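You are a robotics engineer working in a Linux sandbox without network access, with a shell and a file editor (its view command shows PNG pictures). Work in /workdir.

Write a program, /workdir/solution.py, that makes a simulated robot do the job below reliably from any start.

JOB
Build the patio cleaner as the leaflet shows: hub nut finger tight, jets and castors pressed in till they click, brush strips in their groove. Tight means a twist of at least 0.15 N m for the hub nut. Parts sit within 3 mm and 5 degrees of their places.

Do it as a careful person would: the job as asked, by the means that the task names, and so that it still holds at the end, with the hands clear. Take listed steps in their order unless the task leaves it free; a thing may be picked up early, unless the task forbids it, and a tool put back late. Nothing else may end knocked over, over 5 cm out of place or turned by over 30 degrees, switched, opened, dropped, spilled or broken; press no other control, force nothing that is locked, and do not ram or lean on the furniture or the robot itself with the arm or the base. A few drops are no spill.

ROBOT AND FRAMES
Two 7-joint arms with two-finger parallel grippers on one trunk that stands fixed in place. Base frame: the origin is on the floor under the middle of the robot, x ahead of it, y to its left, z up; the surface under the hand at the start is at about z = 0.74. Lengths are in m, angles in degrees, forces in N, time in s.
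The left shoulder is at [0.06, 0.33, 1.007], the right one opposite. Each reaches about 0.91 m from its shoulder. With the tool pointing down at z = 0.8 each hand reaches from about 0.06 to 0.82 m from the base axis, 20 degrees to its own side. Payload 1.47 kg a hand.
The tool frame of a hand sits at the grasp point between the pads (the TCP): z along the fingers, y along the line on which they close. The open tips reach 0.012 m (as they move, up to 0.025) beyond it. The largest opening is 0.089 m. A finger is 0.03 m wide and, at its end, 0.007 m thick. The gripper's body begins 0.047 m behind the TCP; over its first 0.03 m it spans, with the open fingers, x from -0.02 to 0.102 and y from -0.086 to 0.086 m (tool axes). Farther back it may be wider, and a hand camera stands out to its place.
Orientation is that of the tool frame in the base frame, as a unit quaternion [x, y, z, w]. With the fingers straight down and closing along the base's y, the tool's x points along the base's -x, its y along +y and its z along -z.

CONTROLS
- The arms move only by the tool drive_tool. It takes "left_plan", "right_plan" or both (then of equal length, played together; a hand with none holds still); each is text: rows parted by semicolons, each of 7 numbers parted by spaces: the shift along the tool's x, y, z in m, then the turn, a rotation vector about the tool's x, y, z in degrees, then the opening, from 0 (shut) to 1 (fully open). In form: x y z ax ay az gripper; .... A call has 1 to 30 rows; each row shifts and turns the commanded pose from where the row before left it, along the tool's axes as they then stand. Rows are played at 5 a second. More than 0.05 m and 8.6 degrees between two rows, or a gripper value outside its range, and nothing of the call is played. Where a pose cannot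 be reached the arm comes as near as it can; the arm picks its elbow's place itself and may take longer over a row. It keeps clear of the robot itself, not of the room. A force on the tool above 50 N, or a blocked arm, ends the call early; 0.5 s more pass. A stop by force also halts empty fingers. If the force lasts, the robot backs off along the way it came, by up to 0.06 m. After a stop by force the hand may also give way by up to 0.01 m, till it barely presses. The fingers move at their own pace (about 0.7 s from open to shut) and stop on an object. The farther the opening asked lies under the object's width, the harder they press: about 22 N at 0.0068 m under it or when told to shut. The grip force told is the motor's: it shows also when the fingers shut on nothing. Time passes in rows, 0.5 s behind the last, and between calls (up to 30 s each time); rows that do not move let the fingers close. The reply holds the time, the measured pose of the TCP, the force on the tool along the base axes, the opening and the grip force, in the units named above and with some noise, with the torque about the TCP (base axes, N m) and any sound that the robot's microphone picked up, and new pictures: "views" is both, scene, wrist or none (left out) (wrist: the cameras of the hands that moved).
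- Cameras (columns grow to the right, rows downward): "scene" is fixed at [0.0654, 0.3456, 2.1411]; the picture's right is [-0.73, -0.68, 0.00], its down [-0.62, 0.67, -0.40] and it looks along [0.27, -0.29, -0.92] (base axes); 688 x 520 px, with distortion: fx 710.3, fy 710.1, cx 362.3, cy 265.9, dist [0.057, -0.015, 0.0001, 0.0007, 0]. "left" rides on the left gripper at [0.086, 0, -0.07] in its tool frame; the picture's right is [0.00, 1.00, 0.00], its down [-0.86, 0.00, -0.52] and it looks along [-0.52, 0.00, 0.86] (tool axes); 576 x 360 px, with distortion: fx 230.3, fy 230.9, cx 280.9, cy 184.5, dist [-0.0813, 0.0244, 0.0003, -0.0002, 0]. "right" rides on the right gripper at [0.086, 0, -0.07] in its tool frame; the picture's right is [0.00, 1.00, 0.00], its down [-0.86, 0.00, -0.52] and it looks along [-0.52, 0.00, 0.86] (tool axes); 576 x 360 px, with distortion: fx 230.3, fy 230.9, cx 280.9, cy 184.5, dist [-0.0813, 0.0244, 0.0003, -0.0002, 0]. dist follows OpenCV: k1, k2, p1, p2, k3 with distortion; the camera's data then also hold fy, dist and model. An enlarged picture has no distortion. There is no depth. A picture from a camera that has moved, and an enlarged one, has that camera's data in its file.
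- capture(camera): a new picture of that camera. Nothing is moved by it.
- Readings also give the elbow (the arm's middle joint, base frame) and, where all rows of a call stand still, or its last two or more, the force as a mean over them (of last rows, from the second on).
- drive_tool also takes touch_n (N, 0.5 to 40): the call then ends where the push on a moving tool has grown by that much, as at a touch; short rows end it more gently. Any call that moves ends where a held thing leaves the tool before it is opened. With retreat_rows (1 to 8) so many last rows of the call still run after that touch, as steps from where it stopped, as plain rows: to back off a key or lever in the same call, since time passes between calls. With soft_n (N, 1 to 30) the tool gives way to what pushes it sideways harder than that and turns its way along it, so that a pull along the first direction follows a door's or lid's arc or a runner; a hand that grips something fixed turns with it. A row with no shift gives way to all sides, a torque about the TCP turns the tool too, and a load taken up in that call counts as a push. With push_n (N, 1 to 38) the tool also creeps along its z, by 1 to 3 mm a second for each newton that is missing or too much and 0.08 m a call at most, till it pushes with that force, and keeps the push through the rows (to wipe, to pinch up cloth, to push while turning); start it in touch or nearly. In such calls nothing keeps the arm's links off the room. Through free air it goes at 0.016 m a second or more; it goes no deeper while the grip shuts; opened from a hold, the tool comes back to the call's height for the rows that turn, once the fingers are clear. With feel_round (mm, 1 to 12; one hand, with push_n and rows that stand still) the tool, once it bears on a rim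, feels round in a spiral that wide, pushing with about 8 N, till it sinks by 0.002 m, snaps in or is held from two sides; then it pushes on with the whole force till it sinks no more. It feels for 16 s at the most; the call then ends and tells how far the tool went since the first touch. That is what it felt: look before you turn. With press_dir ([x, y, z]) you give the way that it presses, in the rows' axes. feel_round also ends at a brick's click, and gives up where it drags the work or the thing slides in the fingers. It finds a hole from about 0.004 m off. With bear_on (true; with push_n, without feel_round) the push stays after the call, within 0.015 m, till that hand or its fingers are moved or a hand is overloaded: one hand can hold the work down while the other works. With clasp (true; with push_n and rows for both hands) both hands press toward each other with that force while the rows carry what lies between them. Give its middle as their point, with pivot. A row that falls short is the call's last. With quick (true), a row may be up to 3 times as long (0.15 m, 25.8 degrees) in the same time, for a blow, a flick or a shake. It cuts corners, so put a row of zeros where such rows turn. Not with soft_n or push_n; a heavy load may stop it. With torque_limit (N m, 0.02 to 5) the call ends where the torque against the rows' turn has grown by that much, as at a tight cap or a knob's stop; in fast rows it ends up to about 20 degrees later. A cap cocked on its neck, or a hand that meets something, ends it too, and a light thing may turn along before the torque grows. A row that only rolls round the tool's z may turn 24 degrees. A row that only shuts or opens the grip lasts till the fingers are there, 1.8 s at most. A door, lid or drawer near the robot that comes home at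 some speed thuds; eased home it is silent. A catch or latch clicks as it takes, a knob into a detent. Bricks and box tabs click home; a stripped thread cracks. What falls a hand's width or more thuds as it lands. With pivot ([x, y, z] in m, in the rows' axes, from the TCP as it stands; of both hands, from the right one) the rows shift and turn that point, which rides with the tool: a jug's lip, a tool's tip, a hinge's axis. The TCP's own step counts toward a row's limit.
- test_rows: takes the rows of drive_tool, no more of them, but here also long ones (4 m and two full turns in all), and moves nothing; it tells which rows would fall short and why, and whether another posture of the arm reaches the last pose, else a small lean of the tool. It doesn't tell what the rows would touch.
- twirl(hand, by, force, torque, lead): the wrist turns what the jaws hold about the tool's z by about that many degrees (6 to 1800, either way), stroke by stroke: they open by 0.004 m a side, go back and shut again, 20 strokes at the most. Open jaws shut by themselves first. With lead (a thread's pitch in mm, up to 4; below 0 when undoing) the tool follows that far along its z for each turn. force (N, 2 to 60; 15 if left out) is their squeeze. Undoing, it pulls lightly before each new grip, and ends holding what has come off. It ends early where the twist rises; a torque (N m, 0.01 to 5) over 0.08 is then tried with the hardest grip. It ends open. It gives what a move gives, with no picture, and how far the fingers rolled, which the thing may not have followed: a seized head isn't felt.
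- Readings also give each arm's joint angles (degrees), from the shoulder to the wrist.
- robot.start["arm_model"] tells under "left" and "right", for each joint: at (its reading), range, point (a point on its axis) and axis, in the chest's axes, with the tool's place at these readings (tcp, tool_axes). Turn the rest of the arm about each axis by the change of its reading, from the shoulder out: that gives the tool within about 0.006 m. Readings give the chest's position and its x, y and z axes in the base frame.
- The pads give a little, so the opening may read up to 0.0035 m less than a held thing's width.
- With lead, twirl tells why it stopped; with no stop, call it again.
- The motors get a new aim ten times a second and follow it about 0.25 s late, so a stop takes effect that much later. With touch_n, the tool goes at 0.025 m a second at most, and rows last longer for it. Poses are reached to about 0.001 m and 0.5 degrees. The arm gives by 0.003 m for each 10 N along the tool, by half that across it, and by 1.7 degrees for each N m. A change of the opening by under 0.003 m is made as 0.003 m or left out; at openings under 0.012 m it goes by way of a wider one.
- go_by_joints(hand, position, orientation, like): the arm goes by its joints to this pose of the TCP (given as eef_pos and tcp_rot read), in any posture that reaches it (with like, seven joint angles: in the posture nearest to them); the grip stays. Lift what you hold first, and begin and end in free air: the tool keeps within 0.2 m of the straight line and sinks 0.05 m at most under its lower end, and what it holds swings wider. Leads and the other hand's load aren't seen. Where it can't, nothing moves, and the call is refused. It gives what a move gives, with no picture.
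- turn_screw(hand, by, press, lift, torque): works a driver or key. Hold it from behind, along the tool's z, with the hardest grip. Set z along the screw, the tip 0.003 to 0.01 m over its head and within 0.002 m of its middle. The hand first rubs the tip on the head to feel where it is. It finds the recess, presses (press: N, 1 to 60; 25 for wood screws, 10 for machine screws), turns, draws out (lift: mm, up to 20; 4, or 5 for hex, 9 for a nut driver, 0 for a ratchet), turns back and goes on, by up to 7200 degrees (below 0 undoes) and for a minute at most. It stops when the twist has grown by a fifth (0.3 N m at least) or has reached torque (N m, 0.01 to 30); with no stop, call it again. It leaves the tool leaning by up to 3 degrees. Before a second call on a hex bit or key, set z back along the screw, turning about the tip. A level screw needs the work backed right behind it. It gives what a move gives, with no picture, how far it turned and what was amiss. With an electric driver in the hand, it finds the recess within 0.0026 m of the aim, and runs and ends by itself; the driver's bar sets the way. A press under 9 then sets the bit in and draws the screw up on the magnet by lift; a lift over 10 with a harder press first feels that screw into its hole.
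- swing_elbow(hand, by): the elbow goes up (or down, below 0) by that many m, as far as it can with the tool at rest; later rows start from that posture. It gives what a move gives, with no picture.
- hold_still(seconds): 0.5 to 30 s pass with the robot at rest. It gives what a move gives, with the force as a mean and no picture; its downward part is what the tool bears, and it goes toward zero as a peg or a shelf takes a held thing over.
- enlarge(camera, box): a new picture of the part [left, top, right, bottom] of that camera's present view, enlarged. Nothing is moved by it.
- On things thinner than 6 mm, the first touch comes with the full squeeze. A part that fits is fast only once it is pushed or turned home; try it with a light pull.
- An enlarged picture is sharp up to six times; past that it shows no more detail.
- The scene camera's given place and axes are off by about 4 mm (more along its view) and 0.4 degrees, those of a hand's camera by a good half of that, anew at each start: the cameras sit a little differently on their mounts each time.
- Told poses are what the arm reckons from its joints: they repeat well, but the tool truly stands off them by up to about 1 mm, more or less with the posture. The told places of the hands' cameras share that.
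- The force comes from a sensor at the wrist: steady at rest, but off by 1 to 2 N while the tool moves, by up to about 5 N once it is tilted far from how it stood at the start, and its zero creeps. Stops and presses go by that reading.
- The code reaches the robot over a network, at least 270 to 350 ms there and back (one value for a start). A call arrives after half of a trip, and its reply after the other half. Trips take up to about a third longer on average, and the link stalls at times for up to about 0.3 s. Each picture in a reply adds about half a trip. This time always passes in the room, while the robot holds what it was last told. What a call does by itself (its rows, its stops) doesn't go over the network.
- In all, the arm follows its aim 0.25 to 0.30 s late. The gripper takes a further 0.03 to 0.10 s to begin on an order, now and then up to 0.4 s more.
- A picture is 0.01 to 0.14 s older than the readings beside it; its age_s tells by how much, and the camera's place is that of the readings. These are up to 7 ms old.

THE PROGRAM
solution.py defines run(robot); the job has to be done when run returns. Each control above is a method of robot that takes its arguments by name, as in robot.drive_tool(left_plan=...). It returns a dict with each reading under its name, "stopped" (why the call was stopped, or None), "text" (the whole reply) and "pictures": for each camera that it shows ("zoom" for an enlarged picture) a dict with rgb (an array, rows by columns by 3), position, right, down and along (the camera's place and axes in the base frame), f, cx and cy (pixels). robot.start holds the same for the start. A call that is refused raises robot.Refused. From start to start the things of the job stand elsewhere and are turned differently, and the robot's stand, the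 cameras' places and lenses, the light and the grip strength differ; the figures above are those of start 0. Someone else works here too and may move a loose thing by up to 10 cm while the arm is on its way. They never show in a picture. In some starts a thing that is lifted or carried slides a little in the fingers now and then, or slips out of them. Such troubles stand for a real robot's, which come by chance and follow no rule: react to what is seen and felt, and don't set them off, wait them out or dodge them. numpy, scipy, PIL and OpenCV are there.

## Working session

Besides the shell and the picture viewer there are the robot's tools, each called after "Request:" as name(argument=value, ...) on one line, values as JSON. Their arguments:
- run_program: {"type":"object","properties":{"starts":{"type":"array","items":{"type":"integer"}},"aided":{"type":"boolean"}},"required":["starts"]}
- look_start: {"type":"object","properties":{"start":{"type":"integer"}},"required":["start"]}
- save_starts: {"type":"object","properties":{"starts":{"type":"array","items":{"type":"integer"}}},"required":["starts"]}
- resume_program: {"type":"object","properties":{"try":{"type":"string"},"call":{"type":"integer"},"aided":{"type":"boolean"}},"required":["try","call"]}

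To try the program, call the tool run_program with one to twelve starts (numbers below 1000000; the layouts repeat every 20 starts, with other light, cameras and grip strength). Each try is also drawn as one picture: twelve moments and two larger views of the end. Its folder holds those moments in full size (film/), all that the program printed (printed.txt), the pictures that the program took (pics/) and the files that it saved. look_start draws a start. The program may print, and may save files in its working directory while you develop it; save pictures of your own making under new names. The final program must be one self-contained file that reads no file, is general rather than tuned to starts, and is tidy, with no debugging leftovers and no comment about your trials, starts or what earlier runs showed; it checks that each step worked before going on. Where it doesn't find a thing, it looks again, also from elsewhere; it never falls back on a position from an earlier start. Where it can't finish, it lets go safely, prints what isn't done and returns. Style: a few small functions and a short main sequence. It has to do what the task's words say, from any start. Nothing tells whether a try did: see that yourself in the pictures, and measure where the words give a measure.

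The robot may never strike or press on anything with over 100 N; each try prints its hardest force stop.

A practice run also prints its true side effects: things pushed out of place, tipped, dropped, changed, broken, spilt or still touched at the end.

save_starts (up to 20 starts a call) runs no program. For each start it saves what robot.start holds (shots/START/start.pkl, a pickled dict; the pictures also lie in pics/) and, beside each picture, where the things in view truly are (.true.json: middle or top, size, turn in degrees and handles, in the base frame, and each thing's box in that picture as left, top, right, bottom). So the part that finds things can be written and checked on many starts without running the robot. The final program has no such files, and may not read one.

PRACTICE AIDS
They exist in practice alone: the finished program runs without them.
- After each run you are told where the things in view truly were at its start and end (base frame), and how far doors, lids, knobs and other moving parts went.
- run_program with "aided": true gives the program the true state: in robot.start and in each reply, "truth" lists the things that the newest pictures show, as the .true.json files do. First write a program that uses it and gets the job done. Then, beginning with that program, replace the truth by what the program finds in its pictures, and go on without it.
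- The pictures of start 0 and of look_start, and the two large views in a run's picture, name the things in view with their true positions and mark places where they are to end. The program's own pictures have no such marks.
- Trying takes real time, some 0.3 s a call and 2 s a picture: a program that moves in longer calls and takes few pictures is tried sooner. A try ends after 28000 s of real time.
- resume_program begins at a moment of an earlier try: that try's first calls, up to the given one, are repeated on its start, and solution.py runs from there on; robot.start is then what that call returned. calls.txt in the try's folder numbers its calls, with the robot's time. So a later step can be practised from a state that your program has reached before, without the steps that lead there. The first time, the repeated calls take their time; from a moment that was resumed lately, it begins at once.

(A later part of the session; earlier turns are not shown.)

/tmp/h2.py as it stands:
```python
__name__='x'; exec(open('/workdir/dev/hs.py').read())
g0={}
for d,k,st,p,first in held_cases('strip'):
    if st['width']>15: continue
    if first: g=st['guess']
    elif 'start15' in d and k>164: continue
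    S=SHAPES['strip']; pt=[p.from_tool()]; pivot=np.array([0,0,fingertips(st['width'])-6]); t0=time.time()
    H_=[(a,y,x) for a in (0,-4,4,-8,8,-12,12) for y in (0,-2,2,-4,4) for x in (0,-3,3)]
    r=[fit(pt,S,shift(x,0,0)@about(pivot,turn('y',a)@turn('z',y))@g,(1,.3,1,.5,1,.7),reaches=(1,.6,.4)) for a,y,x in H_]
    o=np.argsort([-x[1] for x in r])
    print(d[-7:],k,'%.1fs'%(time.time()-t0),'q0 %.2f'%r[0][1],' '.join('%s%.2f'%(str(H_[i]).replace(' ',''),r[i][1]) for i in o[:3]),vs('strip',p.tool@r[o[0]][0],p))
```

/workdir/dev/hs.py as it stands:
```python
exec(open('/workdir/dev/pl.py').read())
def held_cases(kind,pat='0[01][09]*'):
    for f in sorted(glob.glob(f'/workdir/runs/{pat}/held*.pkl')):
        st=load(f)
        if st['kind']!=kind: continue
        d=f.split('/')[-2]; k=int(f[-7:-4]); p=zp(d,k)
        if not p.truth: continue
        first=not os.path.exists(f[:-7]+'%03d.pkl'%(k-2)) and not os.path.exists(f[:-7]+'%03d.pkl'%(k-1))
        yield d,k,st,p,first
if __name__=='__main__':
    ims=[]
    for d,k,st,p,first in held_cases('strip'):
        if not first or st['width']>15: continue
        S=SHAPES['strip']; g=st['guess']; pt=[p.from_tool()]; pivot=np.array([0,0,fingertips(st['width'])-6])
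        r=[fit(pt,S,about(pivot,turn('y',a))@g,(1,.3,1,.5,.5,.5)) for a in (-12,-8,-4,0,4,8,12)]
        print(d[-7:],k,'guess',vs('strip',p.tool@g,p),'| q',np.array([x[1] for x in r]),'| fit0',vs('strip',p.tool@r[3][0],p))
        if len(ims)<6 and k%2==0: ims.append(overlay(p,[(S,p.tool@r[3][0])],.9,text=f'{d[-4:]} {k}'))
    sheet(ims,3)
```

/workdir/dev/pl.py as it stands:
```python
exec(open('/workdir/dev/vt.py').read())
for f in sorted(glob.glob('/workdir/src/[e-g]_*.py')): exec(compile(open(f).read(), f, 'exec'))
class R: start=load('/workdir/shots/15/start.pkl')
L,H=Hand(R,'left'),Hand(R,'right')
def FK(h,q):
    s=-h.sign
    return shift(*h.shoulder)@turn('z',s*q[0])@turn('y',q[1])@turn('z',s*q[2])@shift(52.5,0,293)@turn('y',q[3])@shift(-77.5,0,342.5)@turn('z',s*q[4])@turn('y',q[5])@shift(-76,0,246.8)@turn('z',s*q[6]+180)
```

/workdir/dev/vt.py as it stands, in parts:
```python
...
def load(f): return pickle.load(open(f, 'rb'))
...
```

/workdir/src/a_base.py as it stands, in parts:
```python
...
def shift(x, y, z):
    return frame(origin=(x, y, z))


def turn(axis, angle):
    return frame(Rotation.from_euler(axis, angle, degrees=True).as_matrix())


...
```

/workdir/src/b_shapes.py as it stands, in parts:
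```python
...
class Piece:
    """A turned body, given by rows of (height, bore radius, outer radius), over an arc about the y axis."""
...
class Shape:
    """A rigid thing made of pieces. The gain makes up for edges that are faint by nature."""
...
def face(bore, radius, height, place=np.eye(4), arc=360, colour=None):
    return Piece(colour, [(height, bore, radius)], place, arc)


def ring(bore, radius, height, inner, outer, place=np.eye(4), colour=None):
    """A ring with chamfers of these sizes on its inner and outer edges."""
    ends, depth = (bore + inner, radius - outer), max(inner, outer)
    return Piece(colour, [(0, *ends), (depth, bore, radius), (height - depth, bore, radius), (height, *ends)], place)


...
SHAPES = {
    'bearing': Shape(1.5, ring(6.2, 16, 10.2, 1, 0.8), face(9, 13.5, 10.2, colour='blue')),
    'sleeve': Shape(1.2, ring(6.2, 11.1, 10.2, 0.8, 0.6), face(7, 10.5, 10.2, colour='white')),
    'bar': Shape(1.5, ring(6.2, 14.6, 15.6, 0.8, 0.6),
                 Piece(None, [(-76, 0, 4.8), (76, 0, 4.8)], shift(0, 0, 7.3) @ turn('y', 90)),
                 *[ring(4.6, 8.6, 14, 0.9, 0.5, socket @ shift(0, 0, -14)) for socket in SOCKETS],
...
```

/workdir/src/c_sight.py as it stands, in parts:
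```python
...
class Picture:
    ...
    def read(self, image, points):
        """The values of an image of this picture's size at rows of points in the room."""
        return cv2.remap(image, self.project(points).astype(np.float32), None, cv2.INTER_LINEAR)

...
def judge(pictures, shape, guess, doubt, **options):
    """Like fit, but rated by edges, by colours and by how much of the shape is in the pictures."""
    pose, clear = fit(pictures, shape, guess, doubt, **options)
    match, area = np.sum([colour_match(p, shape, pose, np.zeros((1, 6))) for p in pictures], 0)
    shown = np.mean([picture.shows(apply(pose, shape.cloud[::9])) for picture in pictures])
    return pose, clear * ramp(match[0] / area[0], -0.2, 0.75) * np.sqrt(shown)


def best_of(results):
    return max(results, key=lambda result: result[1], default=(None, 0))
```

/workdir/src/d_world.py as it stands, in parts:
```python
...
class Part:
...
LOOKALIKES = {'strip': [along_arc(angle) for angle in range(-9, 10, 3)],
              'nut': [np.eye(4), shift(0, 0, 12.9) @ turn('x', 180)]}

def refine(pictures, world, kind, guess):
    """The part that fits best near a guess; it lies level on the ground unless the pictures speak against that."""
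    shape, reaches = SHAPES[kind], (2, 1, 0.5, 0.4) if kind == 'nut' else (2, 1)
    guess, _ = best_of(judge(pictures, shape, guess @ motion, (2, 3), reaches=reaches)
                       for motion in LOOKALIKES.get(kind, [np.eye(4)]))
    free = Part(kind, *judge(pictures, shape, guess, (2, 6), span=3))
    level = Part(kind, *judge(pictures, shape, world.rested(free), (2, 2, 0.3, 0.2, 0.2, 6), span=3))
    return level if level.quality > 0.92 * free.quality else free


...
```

```bash
cd /workdir && cat src/g_job.py; cat dev/v3.py dev/v2.py dev/mk.sh
```

```text
def choose_way(hands, world, part, attempt):
    """The easiest way to take a part to a seat, or else to a place from which it can be taken there."""
    room, seats, daring = Room(world), release_poses(world, part.kind), 40 if attempt % 3 == 2 else 20
    ways = [way for hand in hands for way in transfers(hand, room, part, pinches(part)[0], daring, seats)]
    if all(way.cost > 12 for way in ways):
        places, costs = lay_downs(hands, world, part)
        ways += [way._replace(to_seat=False) for hand in hands for rank, pinch in enumerate(pinches(part))
                 for way in transfers(hand, room, part, pinch, daring, places, costs + 4 + 2 * attempt + 3 * rank)]
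    for way in sorted(ways, key=lambda way: way.cost + way.hand.is_parked()):
        take_turn(way.hand, world)
        if way.hand.can_reach(raised(way.start, 90), way.start, raised(way.start, 90), raised(way.end, 60), way.end):
            return way


def hardship(hand, world, poses):
    """How hard poses are for a hand that has to open a little in them."""
    return hand.effort(poses) + np.minimum(Room(world).tightness(poses, release_skin(hand.width)), 500)


def fingertips_on(hand, world, point, slants):
    """The easiest pose of the tool with its fingertips on a point."""
    outward = shift(*point) @ turn('z', azimuth(point - hand.shoulder))
    poses = np.array([outward @ turn('y', -slant) @ downward(roll) @ shift(0, 0, -fingertips(hand.width))
                      for slant in slants for roll in range(-90, 91, 30)])
    return poses[hardship(hand, world, poses).argmin()]


# ---------------------------------------------------------------- looking around

def park(hand, world):
    if not hand.is_parked():
        travel(hand, world, hand.rest)
        hand.unwind(hand.rest)


def take_turn(hand, world):
    """Parks the other hand; on a hand's first turn, its camera is calibrated on the deck."""
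    park(hand.other, world)
    if hand.grey is None:
        bearing, deck = azimuth(world.deck[:3, 3] - hand.shoulder), around(world.deck[:3, 3] + 40 * UP, 100, 100)
        pictures = [one_view(hand, world, deck, apply(turn('z', bearing + roll), (out, 0, 250)), [bearing + roll])
                    for roll, out in ((-100, 80), (0, -30), (100, 80))]
        hand.mount, hand.grey, world.deck = calibrate(pictures, world.deck)
        if hand.other.grey is None:
            world.lay_out(world.deck)


def find_workplace(hand):
    """Finds the deck and the leaflet, from one place after another; None if they don't show."""
    for x, y in ((520, 0), (480, 80), (560, -80)):
        target = np.array([x, y, BOARD])
        hand.unwind(view_pose(target, np.array([-40, 60, 450]), -20))
        deck, clear = find_deck(hand.picture(around(target, 170, 240)))
        if clear > 0.3:
            world = World(deck)
            take_turn(hand, world)
            beyond = around(deck[:3, 3] + (240, 0, 70), 110, 290, 60)
            picture = one_view(hand, world, beyond, np.array([-270, 60 + y, 340]), [-10])
            world.leaflet, clear = find_leaflet(picture, world.deck)
            if clear > 0.35:
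                return world


def take_turn_at(hands, world, place):
    """Gives the turn to the hand that is nearer to a place, with its fingers out of its camera's way."""
    hand = min(hands, key=lambda hand: length(place - hand.shoulder) + 60 * hand.is_parked())
    take_turn(hand, world)
    hand.grip(FULL_OPENING)
    return hand


def scan(hands, world, places, sideways=0):
    """Looks for the missing kinds of parts on a patch of the table round each place."""
    for place in places:
        offset = (world.deck[:3, 3] - place) * (0.25, 0.1, 0) + (0, sideways, 330)
        picture = one_view(take_turn_at(hands, world, place), world, around(place, 110, 185), offset, [0])
        world.add(find_parts([picture], world, [kind for kind in STANCES if world.lacks(kind)]))


def survey(hands, world, sideways):
    """Looks over the whole table; what is seen now counts for more than what was seen before."""
    world.phantoms = []
    world.doubt(world.loose)
    patches = [(x, y, 0) for y, way in ((300, 1), (0, -1), (-300, 1)) for x in (-120, 50, 220)[::way]]
    scan(hands, world, apply(world.board, patches), sideways)


def search_round(hands, world, place):
    world.doubt([part for part in world.loose if length(part.place - place) < 150])
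    scan(hands, world, [np.array([place[0] + step, place[1], BOARD]) for step in (60, -60)])


def room_of(points, margin):
    return np.vstack([points[::7] + corner for corner in around(0, margin, margin)])


def inspect(hand, world, part):
    """The part as two close views show it; None if it isn't there."""
    pictures, = two_views(hand, world, room_of(part.cloud, 12))
    found = [refine(pictures, world, part.kind, part.pose), *find_parts(pictures, world, [part.kind])]
    return max((other for other in found if other.quality > 0.38 and length(other.middle - part.middle) < 25),
               key=lambda other: other.quality, default=None)


def deck_room(world):
    return apply(world.deck, np.vstack([DECK.cloud[::40], around(58 * UP, 6, 6)]))


def overlooks_deck(pose):
    return apply(pose, MOUNT[:3, 3])[2] > BOARD + 110


def follow_deck(world, pictures, span):
    """Brings the poses of the deck and of the bar on it up to date; tells whether the deck was about where expected."""
    shape, yaws = world.deck_shape(), 3 * np.arange(-span, span + 1)
    guess, _ = fit(pictures, shape, world.deck, (3, 3, 1, 0.1, 0.1, 1), span=4 + span)
    pose, clear = spin_fit(pictures, shape, guess, yaws)
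    if clear < 0.3:
        return False
    world.deck = shift(*pose[:2, 3], np.clip(pose[2, 3], BOARD - 1.5, BOARD + 1.5)) @ turn('z', azimuth(pose[:3, 0]))
    for bar in [part for part in world.built if part.kind == 'bar']:
        pose, _ = spin_fit(pictures, bar.shape, world.deck @ bar.pose, yaws)
        spin = turn('z', azimuth(pose[:3, 0]) - azimuth((world.deck @ bar.pose)[:3, 0]))
        for part in world.built:
            if part.kind in ('bar', 'jet'):
                part.pose = spin @ part.pose
    return True


def refind_deck(hand, world):
    for height in (260, 330, 420):
        picture = one_view(hand, world, around(world.deck[:3, 3], height / 2, height / 2), np.array([-30, 0, height]))
        if follow_deck(world, [picture], 8):
            break
        pose, clear = find_deck(picture, azimuth(world.deck[:3, 0]))
        if clear > 0.3:
            world.deck = pose


def look_at_seat(hand, world, part):
    """A part that was put on a seat, as it shows there now."""
    before = inverse(world.deck) @ part.pose
    hand.grip(FULL_OPENING)
    for _ in range(3):
        seat = world.seat_of(Part(part.kind, world.deck @ before))
        clouds = np.vstack([apply(pose, part.shape.cloud) for pose in (seat, world.deck @ before)])
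        close, wide = two_views(hand, world, room_of(clouds, 14), deck_room(world))
        if not follow_deck(world, wide, 8):
            refind_deck(hand, world)
        elif length((world.seat_of(Part(part.kind, world.deck @ before)) - seat)[:3, 3]) < 12:
            break
    seat = world.seat_of(Part(part.kind, world.deck @ before))
    guesses = [seat @ turn('z', yaw) for yaw in (range(-30, 31, 3) if part.kind == 'bar' else (0,))]
    guesses += [raised(seat, 4), world.deck @ before]
    return Part(part.kind, *best_of(fit(close, part.shape, guess, (2, 3), span=2) for guess in guesses))


def measure_held(hand):
    """Brings the pose of the held part up to date, as it may have slid in the fingers."""
    part, pivot = hand.held, (fingertips(hand.width) - 6) * UP
    pictures = [hand.picture(apply(hand.aim, room_of(part.cloud, 6))).from_tool()]
    if part.kind == 'strip':
        doubt, motions = (1, 0.3, 1, 0.5, 0.5, 1.5), [turn('z', yaw) for yaw in np.arange(-4.5, 5, 1.5)]
        part.pose, _ = best_of(judge(pictures, part.shape, about(pivot, motion) @ part.pose, doubt) for motion in motions)
    else:
        doubt, pitches = (2 if part.kind in ('bar', *LYING) else 0.3, 0.3, 2, 1.5, 4, 2), np.arange(-15, 16, 5)
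        fits = [fit(pictures, part.shape, about(pivot, turn('y', pitch)) @ part.pose, doubt, 3 * (part.kind != 'bar'))
                for pitch in pitches]
        part.pose, _ = best_of((pose, clear - abs(pitch) / 1000) for (pose, clear), pitch in zip(fits, pitches))
        if doubt[0] > 1:
            part.pose, _ = fit(pictures, part.shape, part.pose, doubt, reaches=(0.8, 0.5, 0.4))


# ---------------------------------------------------------------- handling

def let_go(hand, back=0):
    """Opens the fingers a little and draws them out, sideways off a strip's end; gives the part as it was held."""
    aside = hand.held.middle[0] * (hand.width > 20)
    part, hand.held = Part(hand.held.kind, hand.aim @ hand.held.pose), None
    hand.grip(hand.width + 8)
    clear = hand.aim @ (shift(-45 * np.sign(aside), 0, 0) if abs(aside) > 30 else shift(0, 0, -back))
    hand.move(clear, raised(clear, 15), stride=6)
    hand.move(raised(hand.aim, 40))
    return part


def pick(hand, world, part, way):
    """Takes a part, if it still lies where it was seen."""
    hand.grip(way.width + 14)
    if not travel(hand, world, raised(way.start, 45)):
        return
    pose, clear = fit([hand.picture(room_of(part.cloud, 6))], part.shape, part.pose, (1, 1, 0.4, 0.5, 0.5, 2), span=2)
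    if clear < 0.35:
        return
    goal = pose @ inverse(part.pose) @ way.start
    hand.grip(way.opening)
    hand.move(raised(goal, 28))
    if hand.move(goal, stride=4, touch_n=4) or hand.aim[2, 3] < goal[2, 3] + 2:
        hand.grip(0)
    if hand.holds(way.width):
        hand.held = Part(part.kind, inverse(hand.aim) @ pose)
        hand.move(raised(hand.aim, 12), stride=6)
    else:
        hand.setbacks.append(goal)
        hand.grip(way.opening)
        hand.move(raised(hand.aim, 50), stride=10)


def shove(hand, world, part):
    """Pushes a part that can't be gripped where it is; gives it as it should then lie."""
    paths, costs = shoves(hand, world, part)
    start, _, end = paths[costs.argmin()]
    hand.grip(0)
    if costs.min() == np.inf or not travel(hand, world, raised(start, 35)):
        return Part(part.kind, part.pose, 0.1)
    if hand.move(start, stride=4, touch_n=3):
        hand.move(end, stride=4, touch_n=6)
    pushed = (hand.aim - start)[:3, 3] * (0.9, 0.9, 0)
    hand.move(raised(hand.aim, 40))
    hand.setbacks.append(start)
    return Part(part.kind, shift(*pushed) @ part.pose)


def lay_down(hand, world, picked):
    """Lays the held part where it is handy for a new grip; gives it as it should then lie, or None if it is lost."""
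    targets, extra = lay_downs((hand, hand.other), world, picked)
    ends = targets @ inverse(hand.held.pose)
    end = ends[np.argmin(extra + hardship(hand, world, ends))]
    travel(hand, world, raised(end, 30))
    if hand.held:
        hand.move(raised(end, -12 * (hand.held.kind == 'strip')), stride=2, touch_n=3)
    if hand.held:
        part = let_go(hand, 25)
        return Part(part.kind, world.rested(part))


def line_up(hand, world):
    """Brings the held part over a free seat; gives the tool's pose for letting it go, or None."""
    kind, measured = hand.held.kind, False
    rise = ENTRY[kind][0] - ENTRY[kind][1] + 15
    for _ in range(6):
        ends = release_poses(world, kind) @ inverse(hand.held.pose)
        changes = np.array([length(difference(hand.aim, raised(end, rise))) for end in ends])
        costs = hardship(hand, world, ends) + measured * np.minimum(changes, 30) / 5
        best = costs.argmin()
        if costs[best] >= 50:
            return None
        if measured and changes[best] < 10:
            return ends[best]
        measured = travel(hand, world, raised(ends[best], rise))
        if not hand.holds(GRIPPED[kind][1]):
            return None
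        measure_held(hand)
        if overlooks_deck(hand.aim) and not follow_deck(world, [hand.picture(deck_room(world))], 0):
            refind_deck(hand, world)
            measured = False
        if not hand.held:
            return None


def touch_down(hand, end, height, past, stride, force):
    """Comes down on a pose from a height, and a little past it if nothing is felt; gives how far over it that ends."""
    hand.drive(hand.route([raised(end, height)]) + [raised(end, height)])
    hand.move(raised(end, -past), stride=stride, touch_n=force)
    return hand.aim[2, 3] - end[2, 3]


def lower_in(hand, end, may_feel):
    """Lowers the held part onto its seat, pushing and then feeling round if it catches; tells whether it went in."""
    kind = hand.held.kind
    depth = ENTRY[kind][0] - ENTRY[kind][1]
    if touch_down(hand, end, depth + 4, 2 * (kind == 'strip'), 2, 6) < 2:
        return True
    if hand.held:
        hand.push(8, min(1 + (hand.aim - end)[2, 3] / 6, 6))
    if hand.held and hand.aim[2, 3] > end[2, 3] + 0.6 and may_feel:
        hand.push(8, 1, feel_round=3)
    return hand.aim[2, 3] < end[2, 3] + max(0.6, depth - 8)


def tap_in(hand, end):
    """Taps the held nut on the spindle's top, off and then round its middle; tells whether it sank onto the tip."""
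    spots = [(0, 4.5), (0, 0), (1.6, 0), (-1.6, 0), (0.8, 1.4), (-0.8, -1.4), (-0.8, 1.4), (0.8, -1.4), (3, 0), (-3, 0)]
    top = -np.inf
    for spot in spots:
        aside = shift(*apply(downward(heading(end)), (*spot, 0)))
        height = touch_down(hand, aside @ end, 6, 4, 1, 3)
        if not hand.held or height < top - 1.3:
            return True
        top = max(top, height)
        hand.move(raised(hand.aim, 3))
    return False


def put_in(hand, world):
    """Puts the held part on a seat; gives it as it was let go there, or None."""
    kind = hand.held.kind
    for attempt in range(3):
        end = line_up(hand, world) if hand.held else None
        if end is None:
            return None
        if (tap_in(hand, end) if kind == 'nut' else lower_in(hand, end, attempt > 0 or kind != 'strip')) and hand.held:
            return let_go(hand)
        hand.move(raised(hand.aim, 15), stride=5)


def screw_down(hand, world, nut):
    """Runs the nut down the spindle; tells whether it came tight."""
    width = GRIPPED['nut'][1]
    hand.grip(width + 10)
    pose = fingertips_on(hand, world, nut.place + 4.5 * UP, (0,))
    if not travel(hand, world, raised(pose, 25)):
        return False
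    hand.move(pose, stride=4, touch_n=4)
    hand.grip(0)
    for _ in range(5 * hand.holds(width)):
        if not hand.call('twirl', by=720, force=15, torque=0.25, lead=1.5):
            break
    tight = 'torque asked for' in str(hand.reply['stopped'])
    hand.grip(width + 14)
    hand.move(raised(hand.aim, 50))
    return tight


def press_home(hand, world, part):
    """Presses with the shut fingertips on top of a part, harder and harder; tells whether it clicked."""
    hand.grip(0)
    hand.clicked = False
    top = np.r_[part.place[:2], world.seat_of(part)[2, 3] + part.shape.cloud[:, 2].max()]
    pose = fingertips_on(hand, world, top, (0, 10, 20))
    if not travel(hand, world, raised(pose, 15)):
        return False
    hand.move(pose, stride=3, touch_n=3)
    for force in (14, 19, 24, 30, 36):
        if not hand.clicked and hand.aim[2, 3] > pose[2, 3] - 9:
            hand.push(force, 1.4)
    hand.move(raised(hand.aim, 30))
    return hand.clicked


def is_seated(world, part, height=2.2, tilt=4.5):
    """Whether a part is on a free seat, no more than this much too high and tilted."""
    offset = part.place - world.seat_of(part)[:3, 3]
    return (part.quality > 0.35 and length(offset[:2]) < 4 and -3 < offset[2] < height
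            and angle_between(part.pose[:3, 2], UP) < (2 if part.kind == 'strip' else tilt))


def secure(hand, world, part):
    """Makes a part fast on its seat and checks it; gives it back if it is still loose."""
    fast = part.kind == 'nut' and screw_down(hand, world, part) or part.kind in LYING and press_home(hand, world, part)
    seen = look_at_seat(hand, world, part)
    if fast or part.kind != 'nut' and is_seated(world, seen):
        world.built.append(Part(part.kind, inverse(world.deck) @ (seen.pose if part.kind == 'bar' else world.seat_of(seen))))
    return seen if seen.quality > 0.35 else None


# ---------------------------------------------------------------- the job

def fetch(hand, world, part, way):
    """Picks a part up and takes it to a seat or to a handier place; gives it as it then lies, if that is known."""
    if way.to_seat and not overlooks_deck(raised(way.end, 15)):
        refind_deck(hand, world)
    pick(hand, world, part, way)
    if not hand.held:
        world.doubt([part])
        return part
    if way.to_seat and (seated := put_in(hand, world)):
        return secure(hand, world, seated)
    world.snags.append(part.middle)
    return hand.held and lay_down(hand, world, part)


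def handle(hands, world, sighted, attempt):
    """Takes the next step toward building in a part."""
    hand, lacking = take_turn_at(hands, world, sighted.place), world.lacks(sighted.kind)
    part = inspect(hand, world, sighted)
    world.loose.remove(sighted)
    if part is None:
        world.phantoms.append(sighted)
        return search_round(hands, world, sighted.place)
    if is_seated(world, part, *((12, 10) if part.kind in ('nut', *LYING) and attempt % 3 else ())):
        part = secure(hand, world, part)
    elif way := choose_way(hands, world, part, attempt):
        hand, part = way.hand, fetch(way.hand, world, part, way)
    else:
        part = shove(hand, world, part)
    if world.lacks(sighted.kind) == lacking:
        world.add([part] if part else [])
        if not part or part.quality < 0.4:
            search_round(hands, world, part.place if part else hand.aim[:3, 3])


def install(hands, world, kind):
    """Builds in one more part of a kind; tells whether that worked."""
    lacking = world.lacks(kind)
    for attempt in range(14):
        known = [part for part in world.loose if part.kind == kind]
        if known:
            handle(hands, world, known[0], attempt)
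        else:
            survey(hands, world, (0, 70, -70)[attempt % 3])
        if world.lacks(kind) < lacking:
            return True
    return False


def run(robot):
    left, right = hands = Hand(robot, 'left'), Hand(robot, 'right')
    left.other, right.other = right, left
    right.unwind(right.rest)
    world = find_workplace(left)
    if world is None:
        return print('Not done: anything, as the deck and the leaflet were not found.')
    if not all(install(hands, world, kind) for kind in COUNTS for _ in range(COUNTS[kind])):
        print('Not done:', ', '.join(f'{world.lacks(kind)} x {kind}' for kind in COUNTS if world.lacks(kind)))
    for hand in hands:
        park(hand, world)
"""first survey of runs: best detections per kind against truth"""
exec(open('/workdir/dev/pt.py').read().split("if __name__")[0])
KINDS=sys.argv[2].split(',') if len(sys.argv)>2 else list(STANCES)
def one(d):
    cv2.setNumThreads(1); name=os.path.basename(d); fs=sorted(glob.glob(d+'/tile*.pkl'))[:9]; st=load(fs[-1]); W=world_of(st); W.loose=[]; allp=[]; T=[]; t0=time.time()
    for f in fs:
        p=zp(name,int(f[-7:-4])); r=find_parts([p],W,KINDS); W.add(r); allp+=r; T+=p.truth
    def good(x):
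        c=apply(x.pose,MID[x.kind]); return [t for t in T if x.kind in t['name'] and length(np.array(t['centre'])*1000-c)<12]
    out=[]
    for k in KINDS:
        mine=[x for x in W.loose if x.kind==k]; false=[x.quality for x in allp if x.kind==k and not good(x)]
        out.append(k[:3]+' '+','.join(('%.2f'%x.quality)[1:]+('!FALSE' if not good(x) else '!t%.0f/%d'%(angle_between(x.pose[:3,2],UP),good(x)[0]['tilt']) if abs(angle_between(x.pose[:3,2],UP)-good(x)[0]['tilt'])>20 else '') for x in mine)+('!MISS' if len(mine)<COUNTS[k] else '')+(' (f%s)'%('%.2f'%max(false))[1:] if false else ''))
    return '%s [%.0fs] '%(name,time.time()-t0)+' | '.join(out)
with Pool(2) as P:
    for r in P.imap(one,sorted(sum([glob.glob('/workdir/runs/'+g) for g in sys.argv[1].split(',')],[]))): print(r,flush=True)
"""finder on saved tiles: usage v2.py run from to [kinds]"""
exec(open('/workdir/dev/pt.py').read().split("if __name__")[0])
def one(a):
    cv2.setNumThreads(1); d,k,kinds=a; st=load(f'/workdir/runs/{d}/tile{k:03d}.pkl'); W=world_of(st); p=zp(d,k); t0=time.time()
    r=find_parts([p],W,kinds or [x for x in STANCES if W.lacks(x)])
    return '%s %d [%.0fs] '%(d,k,time.time()-t0)+'; '.join('%s q%.2f %s'%(x.kind,x.quality,vs(x.kind,x.pose,p).split(' yaw')[0]) for x in r)
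if sys.argv[0].endswith('v2.py'):
    d=sys.argv[1]; ks=[int(f[-7:-4]) for f in sorted(glob.glob(f'/workdir/runs/{d}/tile*.pkl'))]
    with Pool(2) as P:
        for r in P.imap(one,[(d,k,sys.argv[4].split(',') if len(sys.argv)>4 else None) for k in ks if int(sys.argv[2])<=k<=int(sys.argv[3])]):
            if 'q0' in r: print(r)
#!/bin/bash
# usage: mk.sh lib exp  -> solution.py
cat "$@" > /workdir/solution.py; python3 -m py_compile /workdir/solution.py
```

```bash
cd /workdir && ls runs/018_start0 | grep -v pkl | head -20; ls; ls dev; cat dev/pt.py; ls runs | tr '\n' ' '
```

```text
calls.txt
film
film.png
log.txt
pics
printed.txt
solution.py
__pycache__
dev
pics
runs
shots
solution.py
src
src_v1
start0
bench.py
cache_009_start13.pkl
cache_010_start1.pkl
cache_010_start10.pkl
cache_010_start15.pkl
cache_010_start16.pkl
cache_010_start2.pkl
cache_010_start3.pkl
cache_010_start5.pkl
cache_010_start8.pkl
cache_014_start0.pkl
cache_014_start1.pkl
cache_014_start14.pkl
cache_014_start16.pkl
cache_014_start3.pkl
cache_014_start8.pkl
db.py
decks.pkl
e1.py
e2.py
e3.py
e4.py
e5.py
e6.py
fits.pkl
geo.py
grey.pkl
h2.py
h3.py
h4.py
hs.py
last.sh
lf.py
lg.sh
lib0.py
lib1.py
m1.py
m2.py
m3.py
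miss.py
mk.sh
mkstate.py
mont.py
mounts.pkl
n1.py
n2.py
only.py
ov.py
p1.py
p2.py
p3.py
pd.py
pl.py
pt.py
sum.py
t1.py
t10.py
t11.py
t12.py
t2.py
t3.py
t4.py
t5.py
t6.py
t7.py
t8.py
t9.py
tight.py
trace.py
truth.py
v2.py
v3.py
vt.py
wrap.py
x1.py
x2.npy
x_clear.py
x_drag.py
x_nut.py
x_state.py
zs.py
"""planner test on surveyed worlds"""
exec(open('/workdir/dev/pl.py').read())
from multiprocessing import Pool
L.other,H.other=H,L
class FR:
    Refused=ValueError
Hand.can_reach=lambda s,*g: True
def take_turn(h,w): pass
def world_of(st):
    W=World(st['board']); W.leaflet=st['leaflet']; W.deck=st['deck']
    W.loose=[Part(*p) for p in st['loose']]; W.built=[Part(*p) for p in st['built']]; return W
def ts(h, T): return '%s lean%.0f/%+.0f roll%.0f' % (h.side[0], angle_between(T[:3, 2], -UP), np.degrees(np.arcsin(T[2, 0])), wrap(heading(T) - azimuth(T[:3, 3] - h.shoulder)))
def surveyed(d):
    name=os.path.basename(d); fs=sorted(glob.glob(d+'/tile*.pkl'))[:9]
    cache='/workdir/dev/cache_%s.pkl'%name
    if not os.path.exists(cache):
        st=load(fs[-1]); W=World(st['deck']); W.leaflet=st['leaflet']
        for f in fs: W.add(find_parts([zp(name,int(f[-7:-4]))],W,list(STANCES)))
        pickle.dump(dict(deck=W.deck,board=W.board,leaflet=W.leaflet,loose=[(p.kind,p.pose,p.quality) for p in W.loose],built=[]),open(cache,'wb'))
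    W=world_of(load(cache)); T=[t for f in fs for t in load(d+'/z'+f[-7:])['truth'] or []]
    if os.path.exists(d+'/leaflet.pkl'): W.leaflet=load(d+'/leaflet.pkl')
    dk=[t for t in T if 'deck' in t['name']]
    if dk: W.lay_out(shift(*np.array(dk[0]['centre'][:2])*1000,BOARD)@turn('z',azimuth(W.deck[:3,0])))
    for p in W.loose:
        c=apply(p.pose,MID[p.kind]); m=[t for t in T if p.kind in t['name'] and length(np.array(t['centre'])*1000-c)<15]
        if not m: continue
        t=m[0]; ax=p.pose[:3,2]; want=t['tilt']
        if abs(want-angle_between(ax,UP))>90 and p.kind not in LYING: want=180-want
        p.pose=shift(*np.array(t['centre'])*1000-c)@about(c,rotation(unit(swing(UP,ax))*(want-angle_between(ax,UP))))@p.pose
    return W
def simulate(W,verbose=True):
    out=[]; tmax=0
    for kind in COUNTS:
        for _ in range(COUNTS[kind]):
            s=''
            for attempt in range(5):
                known=[p for p in W.loose if p.kind==kind]
                if not known: s+='MISSING'; break
                p=known[0]; W.loose.remove(p); t0=time.process_time(); way=choose_way((L,H),W,p,attempt); tmax=max(tmax,time.process_time()-t0)
                if not way:
                    h=min((L,H),key=lambda h:length(p.place-h.shoulder)); paths,c=shoves(h,W,p); st,_,en=paths[c.argmin()]; d=(en-st)[:3,3]
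                    s+='SHOVE(%s t%.0f at %s c%.0f az%.0f tip%.0f) '%(p.kind,angle_between(p.pose[:3,2],UP),apply(inverse(W.board),p.place).round(),c.min(),azimuth(d),st[2,3]-fingertips(0))
                    q=Part(p.kind,shift(*d*.9)@p.pose); W.add([Part(p.kind,W.rested(q) if c.min()<np.inf else p.pose)]); continue
                end=Part(p.kind,way.end@inverse(way.start)@p.pose)
                if way.to_seat:
                    s+='%.0f'%way.cost+(' (%s)'%ts(way.hand,way.end) if way.cost>9 else ''); W.built.append(Part(kind,inverse(W.deck)@W.seat_of(end))); break
                s+='RELAY %s c%.0f t%.0f>%.0f w%.0f %s > '%(p.kind[:3],way.cost,angle_between(p.pose[:3,2],UP),angle_between(end.pose[:3,2],UP),way.width,ts(way.hand,way.start))
                W.snags.append(p.middle); W.add([Part(p.kind,W.rested(end))])
            out.append(kind[:3]+':'+s)
            if not W.built or W.built[-1].kind!=kind: W.built.append(Part(kind,W.free_seats(kind)[0]))
    return 'tmax %.0f '%tmax+' | '.join(out)
def one(d):
    cv2.setNumThreads(1); return os.path.basename(d)+' '+simulate(surveyed(d))
if __name__=='__main__':
    with Pool(2) as P:
        for r in P.imap(one,sorted(sum([glob.glob('/workdir/runs/'+g) for g in sys.argv[1].split(',')],[]))): print(r,flush=True)
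002_start2 003_start7 004_start2 005_start7 006_start1 006_start21 007_start0 007_start1 007_start2 007_start3 007_start4 007_start5 007_start6 007_start7 007_start8 007_start9 008_start15 009_start13 010_start1 010_start10 010_start15 010_start16 010_start2 010_start3 010_start5 010_start8 011_start3 012_start1 012_start15 012_start8 013_start15 013_start16 014_start0 014_start1 014_start10 014_start12 014_start14 014_start15 014_start16 014_start17 014_start19 014_start3 014_start5 014_start8 015_start14 016_start14 017_start14 018_start0 018_start1 018_start11 018_start13 018_start14 018_start16 018_start2 018_start4 018_start6 018_start7 018_start8 018_start9 019_start2 020_start2 
```

```bash
cd /workdir && dev/mk.sh src/[a-g]_*.py && diff <(sed -n '1,1545p' runs/018_start0/solution.py) solution.py | grep -v '^---' | head -150; cat dev/pl.py dev/n2.py
```

```text
183c183
< def ring(bore, radius, height, inner, outer, place=np.eye(4)):
> def ring(bore, radius, height, inner, outer, place=np.eye(4), colour=None):
186c186
<     return Piece(None, [(0, *ends), (depth, bore, radius), (height - depth, bore, radius), (height, *ends)], place)
>     return Piece(colour, [(0, *ends), (depth, bore, radius), (height - depth, bore, radius), (height, *ends)], place)
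208c208,209
<     'nut': Shape(1.5, ring(5.2, 14.1, 12.4, 0.3, 0.8), face(5.5, 13.3, 12.4, colour='brass')),
>     'nut': Shape(1.5, ring(5.35, 13.9, 10.5, 0.3, 0.6, shift(0, 0, 2.4), 'brass'),
>                  Piece(None, [(0, 6.2, 8.5), (0.85, 5.35, 9), (2.4, 5.35, 9)])),
398c399
<         spot, turns = (0, 0, 15), [(yaw, roll) for yaw in range(0, 360, 10) for roll in (0, 90, -90)]
>         spot, turns = (0, 0, 15), [(yaw, roll) for yaw in range(0, 360, 10) for roll in (0, 90, -90, 180)]
404c405
<         spot, turns = (0, 0, 5), [(0, 0)] + [(yaw, 35) for yaw in range(0, 360, 45)]
>         spot, turns = (0, 0, 5), [(0, 0)] + [(yaw, roll) for yaw in range(0, 360, 30) for roll in (35, 90)]
411c412
< GUESSES = {'bearing': 4, 'sleeve': 2, 'bar': 2, 'nut': 2, 'jet': 5, 'castor': 16, 'strip': 4}
> GUESSES = {'bearing': 25, 'sleeve': 25, 'bar': 2, 'nut': 25, 'jet': 5, 'castor': 16, 'strip': 4}
589a591,594
> LOOKALIKES = {'strip': [along_arc(angle) for angle in range(-9, 10, 3)],
>               'nut': [np.eye(4), shift(0, 0, 12.9) @ turn('x', 180)]}
> 
> 
592,593c597,599
<     shape, slides = SHAPES[kind], range(-9, 10, 3) if kind == 'strip' else (0,)
<     guess, _ = best_of(judge(pictures, shape, guess @ along_arc(angle), (2, 3), reaches=(2, 1)) for angle in slides)
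>     shape, reaches = SHAPES[kind], (2, 1, 0.5, 0.4) if kind == 'nut' else (2, 1)
>     guess, _ = best_of(judge(pictures, shape, guess @ motion, (2, 3), reaches=reaches)
>                        for motion in LOOKALIKES.get(kind, [np.eye(4)]))
1092,1094c1098,1103
<     """Poses from which a part, once let go, comes to lie handily for a new grip, and a cost for each."""
<     def tilted(angle, drop=0):
<         pose = turn('x', angle) @ turn('z', 90 - azimuth(part.pose[2, :3]))
>     """Poses from which a part, once let go, comes to lie handily for a new grip, and a cost for each.
> 
>     An upturned part gets onto its side first. A strip is let go slantwise, so that it falls away from its low end.
>     """
>     def tilted(angle, drop=0, spin=0):
>         pose = turn('x', angle) @ turn('z', spin + 90 - upside)
1098,1102c1107,1116
<     home = LYING.get(part.kind, 0)
<     off = angle_between(part.pose[:3, 2], UP) - home
<     releases = [(tilted(home), 0), (tilted(home + off), abs(off) / 4)]
<     releases += [(tilted(home + np.copysign(angle, off), drop), angle / 10 + drop / 2)
<                  for angle in (22, 29) for drop in (0, 5, 10) if angle < abs(off)]
>     tilt, home = angle_between(part.pose[:3, 2], UP), LYING.get(part.kind, 0)
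>     goal = max(home, 90 * (tilt > 135))
>     upside = -90 if part.kind == 'strip' and goal else azimuth(part.pose[2, :3])
>     if part.kind == 'strip':
>         falls = itertools.product((22, 29, 36), (0,), (0,) if goal else (-30, 30))
>     else:
>         falls = itertools.product((22, 29) if goal == home else (10,), (0, 5, 10), (0,))
>     releases = [(tilted(goal), 0), (tilted(tilt), abs(tilt - goal) / 4)]
>     releases += [(tilted(goal + np.copysign(angle, tilt - goal), drop, spin), angle / 10 + drop / 2)
>                  for angle, drop, spin in falls if angle < abs(tilt - goal)]
1127c1141
<     return hand.effort(poses) + np.minimum(Room(world).tightness(poses, release_skin(hand.width)), 50)
>     return hand.effort(poses) + np.minimum(Room(world).tightness(poses, release_skin(hand.width)), 500)
1218a1233,1236
> def overlooks_deck(pose):
>     return apply(pose, MOUNT[:3, 3])[2] > BOARD + 110
> 
> 
1272,1275c1290,1295
<         doubt, span, pitches = (2, 0.3, 2, 1.5, 4, 2), 3 * (part.kind != 'bar'), np.arange(-15, 16, 5)
<         fits = [fit(pictures, part.shape, about(pivot, turn('y', pitch)) @ part.pose, doubt, span) for pitch in pitches]
<         pose, _ = best_of((pose, clear - abs(pitch) / 1000) for (pose, clear), pitch in zip(fits, pitches))
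<         part.pose, _ = fit(pictures, part.shape, pose, doubt, reaches=(0.8, 0.5, 0.4))
>         doubt, pitches = (2 if part.kind in ('bar', *LYING) else 0.3, 0.3, 2, 1.5, 4, 2), np.arange(-15, 16, 5)
>         fits = [fit(pictures, part.shape, about(pivot, turn('y', pitch)) @ part.pose, doubt, 3 * (part.kind != 'bar'))
>                 for pitch in pitches]
>         part.pose, _ = best_of((pose, clear - abs(pitch) / 1000) for (pose, clear), pitch in zip(fits, pitches))
>         if doubt[0] > 1:
>             part.pose, _ = fit(pictures, part.shape, part.pose, doubt, reaches=(0.8, 0.5, 0.4))
1328c1348
< def lay_down(hand, world):
> def lay_down(hand, world, picked):
1330c1350
<     targets, extra = lay_downs((hand, hand.other), world, Part(hand.held.kind, hand.aim @ hand.held.pose))
>     targets, extra = lay_downs((hand, hand.other), world, picked)
1358c1378
<         if apply(hand.aim, MOUNT[:3, 3])[2] > BOARD + 110 and not follow_deck(world, [hand.picture(deck_room(world))], 0):
>         if overlooks_deck(hand.aim) and not follow_deck(world, [hand.picture(deck_room(world))], 0):
1364a1385,1391
> def touch_down(hand, end, height, past, stride, force):
>     """Comes down on a pose from a height, and a little past it if nothing is felt; gives how far over it that ends."""
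>     hand.drive(hand.route([raised(end, height)]) + [raised(end, height)])
>     hand.move(raised(end, -past), stride=stride, touch_n=force)
>     return hand.aim[2, 3] - end[2, 3]
> 
> 
1369,1371c1396,1398
<     hand.drive(hand.route([raised(end, depth + 4)]) + [raised(end, depth + 4)])
<     hand.move(raised(end, -2 * (kind in ('nut', 'strip'))), stride=2, touch_n=4 if kind == 'nut' else 6)
<     if hand.held and hand.aim[2, 3] > end[2, 3] + 2:
>     if touch_down(hand, end, depth + 4, 2 * (kind == 'strip'), 2, 6) < 2:
>         return True
>     if hand.held:
1373c1400
<     if hand.held and hand.aim[2, 3] > end[2, 3] + 2 and may_feel:
>     if hand.held and hand.aim[2, 3] > end[2, 3] + 0.6 and may_feel:
1375c1402,1416
<     return hand.aim[2, 3] < end[2, 3] + max(2, depth - 8)
>     return hand.aim[2, 3] < end[2, 3] + max(0.6, depth - 8)
> 
> 
> def tap_in(hand, end):
>     """Taps the held nut on the spindle's top, off and then round its middle; tells whether it sank onto the tip."""
>     spots = [(0, 4.5), (0, 0), (1.6, 0), (-1.6, 0), (0.8, 1.4), (-0.8, -1.4), (-0.8, 1.4), (0.8, -1.4), (3, 0), (-3, 0)]
>     top = -np.inf
>     for spot in spots:
>         aside = shift(*apply(downward(heading(end)), (*spot, 0)))
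>         height = touch_down(hand, aside @ end, 6, 4, 1, 3)
>         if not hand.held or height < top - 1.3:
>             return True
>         top = max(top, height)
>         hand.move(raised(hand.aim, 3))
>     return False
1379a1421
>     kind = hand.held.kind
1384c1426
<         if lower_in(hand, end, attempt > 0 or hand.held.kind != 'strip') and hand.held:
>         if (tap_in(hand, end) if kind == 'nut' else lower_in(hand, end, attempt > 0 or kind != 'strip')) and hand.held:
1442a1485,1486
>     if way.to_seat and not overlooks_deck(raised(way.end, 15)):
>         refind_deck(hand, world)
1450c1494
<     return hand.held and lay_down(hand, world)
>     return hand.held and lay_down(hand, world, part)
1498,1545d1541
< 
< 
< # ======== dev wrapper
< import pickle, time, builtins
< np.set_printoptions(precision=1, suppress=True, linewidth=220)
< LOG = open('log.txt', 'w')
< def log(*a):
<     builtins.print('%6.1f' % (SPY[0].t if SPY else 0), *a, file=LOG, flush=True)
< SPY = []
< MID = {'castor': (0, 0, 6), 'jet': (0, 0, 1.5), 'bearing': (0, 0, 5), 'sleeve': (0, 0, 5), 'nut': (0, 0, 6.5), 'bar': (0, 0, 8), 'strip': (0, -12.3, 15.5), 'deck': (0, 0, 29)}
< PLAIN = ('eef_pos', 'tcp_rot', 'ft_force', 'torque', 'grip_width', 'gripper_force', 'joint angles', 'elbow')
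< class Spy:
<     def __init__(s, robot):
<         s.r, s.start, s.Refused, s.n, s.k, s.t, s.truth = robot, robot.start, robot.Refused, 0, 0, 0, []
<         SPY.append(s)
<     def __getattr__(s, name):
<         def f(**kw):
<             try: r = getattr(s.r, name)(**kw)
<             except s.Refused as e: log('   REFUSED', name, e); raise
exec(open('/workdir/dev/vt.py').read())
for f in sorted(glob.glob('/workdir/src/[e-g]_*.py')): exec(compile(open(f).read(), f, 'exec'))
class R: start=load('/workdir/shots/15/start.pkl')
L,H=Hand(R,'left'),Hand(R,'right')
def FK(h,q):
    s=-h.sign
    return shift(*h.shoulder)@turn('z',s*q[0])@turn('y',q[1])@turn('z',s*q[2])@shift(52.5,0,293)@turn('y',q[3])@shift(-77.5,0,342.5)@turn('z',s*q[4])@turn('y',q[5])@shift(-76,0,246.8)@turn('z',s*q[6]+180)
exec(open('/workdir/dev/h2.py').read())
S=SHAPES['nut']; FL=shift(0,0,12.9)@turn('x',180)
for f in sorted(glob.glob('/workdir/runs/01[48]*/insp*.pkl')):
    st=load(f)
    if st['kind']!='nut': continue
    d=f.split('/')[-2]; k=int(f[-7:-4]); ps=[zp(d,k),zp(d,k+1)]; t=tr(ps[0],'nut')
    if t is None or st['found'] is None: continue
    a=judge(ps,S,st['found'],(2,3),span=3); b=judge(ps,S,st['found']@FL,(2,3),span=3); b2=judge(ps,S,shift(0,0,1)@st['found']@FL,(2,3),span=3)
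    print(d[-9:],k,'tilt',t['tilt'],'up %.2f flip %.2f %.2f ratio %.2f'%(a[1],b[1],b2[1],b[1]/a[1]))
```

```bash
cd /workdir && export OMP_NUM_THREADS=1 && python3 - <<'E'
import re
p='src/d_world.py'; s=open(p).read()
s=s.replace("[(0, 0)] + [(yaw, roll) for yaw in range(0, 360, 30) for roll in (35, 90)]","[(0, 0)] + [(yaw, 35) for yaw in range(0, 360, 45)]")
s=s.replace("GUESSES = {'bearing': 25, 'sleeve': 25, 'bar': 2, 'nut': 25,","GUESSES = {'bearing': 4, 'sleeve': 2, 'bar': 2, 'nut': 2,")
open(p,'w').write(s)
p='src/b_shapes.py'; s=open(p).read()
s=s.replace("""shift(0, 0, 2.4), 'brass'),
""","""shift(0, 0, 2.4), 'brass'), face(5.65, 13.3, 12.9, colour='brass'),
""")
open(p,'w').write(s)
E
timeout 550 python3 dev/v3.py '018_start4,018_start6,018_start7,018_start16' strip,nut; python3 dev/n2.py 2>&1 | tail -32
```

```text
018_start16 [22s] str .64,.62,.56,.48 | nut .73
018_start4 [23s] str .64,.58,.55,.50 | nut .43
018_start6 [18s] str .61,.58,.55,.54 | nut .52 (f.25)
018_start7 [20s] str .60,.56,.53,.44 (f.55) | nut .45 (f.28)
4_start16 45 tilt 0 up 0.76 flip 0.50 0.50 ratio 0.65
4_start17 45 tilt 0 up 0.75 flip 0.49 0.49 ratio 0.65
4_start19 54 tilt 0 up 0.69 flip 0.47 0.47 ratio 0.68
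14_start3 47 tilt 0 up 0.65 flip 0.45 0.45 ratio 0.69
14_start5 59 tilt 0 up 0.75 flip 0.50 0.50 ratio 0.67
14_start8 51 tilt 0 up 0.71 flip 0.47 0.47 ratio 0.66
14_start8 56 tilt 0 up 0.71 flip 0.47 0.47 ratio 0.66
18_start0 45 tilt 0 up 0.71 flip 0.49 0.49 ratio 0.69
18_start0 50 tilt 0 up 0.73 flip 0.49 0.49 ratio 0.67
18_start1 47 tilt 0 up 0.67 flip 0.46 0.46 ratio 0.69
8_start11 47 tilt 0 up 0.62 flip 0.42 0.43 ratio 0.69
8_start13 45 tilt 0 up 0.78 flip 0.53 0.53 ratio 0.68
8_start14 53 tilt 0 up 0.63 flip 0.44 0.44 ratio 0.69
8_start16 45 tilt 0 up 0.64 flip 0.45 0.45 ratio 0.71
18_start2 51 tilt 0 up 0.64 flip 0.45 0.45 ratio 0.70
18_start4 45 tilt 0 up 0.67 flip 0.46 0.47 ratio 0.69
18_start6 58 tilt 0 up 0.75 flip 0.49 0.49 ratio 0.66
18_start7 45 tilt 0 up 0.76 flip 0.51 0.51 ratio 0.67
18_start8 53 tilt 0 up 0.74 flip 0.47 0.47 ratio 0.64
18_start9 45 tilt 0 up 0.70 flip 0.48 0.48 ratio 0.68
18_start9 65 tilt 180 up 0.68 flip 0.69 0.69 ratio 1.03
18_start9 74 tilt 180 up 0.67 flip 0.70 0.70 ratio 1.05
18_start9 80 tilt 180 up 0.67 flip 0.70 0.70 ratio 1.04
18_start9 86 tilt 180 up 0.67 flip 0.71 0.71 ratio 1.06
18_start9 92 tilt 180 up 0.69 flip 0.73 0.73 ratio 1.06
18_start9 98 tilt 180 up 0.64 flip 0.67 0.67 ratio 1.04
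18_start9 104 tilt 180 up 0.67 flip 0.71 0.71 ratio 1.05
18_start9 110 tilt 180 up 0.66 flip 0.70 0.70 ratio 1.06
18_start9 116 tilt 180 up 0.66 flip 0.69 0.69 ratio 1.04
18_start9 122 tilt 180 up 0.67 flip 0.70 0.70 ratio 1.05
18_start9 128 tilt 180 up 0.66 flip 0.69 0.69 ratio 1.06
18_start9 134 tilt 180 up 0.68 flip 0.72 0.72 ratio 1.06
```

```bash
cd /workdir && export OMP_NUM_THREADS=1 && cat > dev/n3.py <<'E'
exec(open('/workdir/dev/h2.py').read())
FL=shift(0,0,12.9)@turn('x',180)
R0=ring(5.35, 13.9, 10.5, 0.3, 0.6, shift(0, 0, 2.4), 'brass'); B=Piece(None, [(0, 6.2, 8.5), (0.85, 5.35, 9), (2.4, 5.35, 9)])
VAR={'cur':SHAPES['nut'],'noface':Shape(1.5,R0,B),'both':Shape(1.5,R0,B,face(5.65, 13.3, 12.9, colour='brass'),face(6.2,8.5,0,colour='brass'),face(9,13.3,2.4,colour='brass'))}
res={k:{0:[],180:[],90:[]} for k in VAR}
for f in sorted(glob.glob('/workdir/runs/01[48]*/insp*.pkl')):
    st=load(f)
    if st['kind']!='nut': continue
    d=f.split('/')[-2]; k=int(f[-7:-4]); ps=[zp(d,k),zp(d,k+1)]; t=tr(ps[0],'nut')
    if t is None or st['found'] is None: continue
    for n,S in VAR.items():
        a=judge(ps,S,st['found'],(2,3),reaches=(2,1,.5,.4)); b=judge(ps,S,st['found']@FL,(2,3),reaches=(2,1,.5,.4))
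        res[n].setdefault(int(round(t['tilt']/90)*90),[]).append(b[1]/a[1])
for n in res: print(n,{k:(len(v),round(min(v),2),round(max(v),2)) for k,v in res[n].items() if v})
E
python3 dev/n3.py
```

```text
cur {0: (26, np.float64(0.64), np.float64(0.72)), 180: (12, np.float64(1.02), np.float64(1.06))}
noface {0: (26, np.float64(0.66), np.float64(0.71)), 180: (12, np.float64(1.06), np.float64(1.12))}
both {0: (26, np.float64(0.62), np.float64(0.67)), 180: (12, np.float64(1.07), np.float64(1.1))}
```

```bash
cd /workdir && export OMP_NUM_THREADS=1 && python3 - <<'E'
p='src/d_world.py'; s=open(p).read()
old=s[s.index("def refine("):s.index("    free = Part(kind, *judge(pictures, shape, guess, (2, 6), span=3))")]
new='''def refine(pictures, world, kind, guess):
    """The part that fits best near a guess; it lies level on the ground unless the pictures speak against that.

    An upturned nut shows all the edges of an upright one and more, so a near tie goes to it.
    """
    shape, motions = SHAPES[kind], LOOKALIKES.get(kind, [np.eye(4)])
    results = [judge(pictures, shape, guess @ motion, (2, 3), reaches=(2, 1)) for motion in motions]
    guess, _ = best_of((pose, quality * (1 - 0.08 * pose[2, 2])) for pose, quality in results)
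'''
s=s.replace(old,new)
open(p,'w').write(s)
E
sed -i 's/,reaches=(2,1,.5,.4)/,reaches=(2,1)/g' dev/n3.py; python3 dev/n3.py
```

```text
cur {0: (26, np.float64(0.71), np.float64(0.79)), 180: (12, np.float64(1.0), np.float64(1.01))}
noface {0: (26, np.float64(0.72), np.float64(0.76)), 180: (12, np.float64(1.03), np.float64(1.07))}
both {0: (26, np.float64(0.68), np.float64(0.72)), 180: (12, np.float64(1.03), np.float64(1.04))}
```

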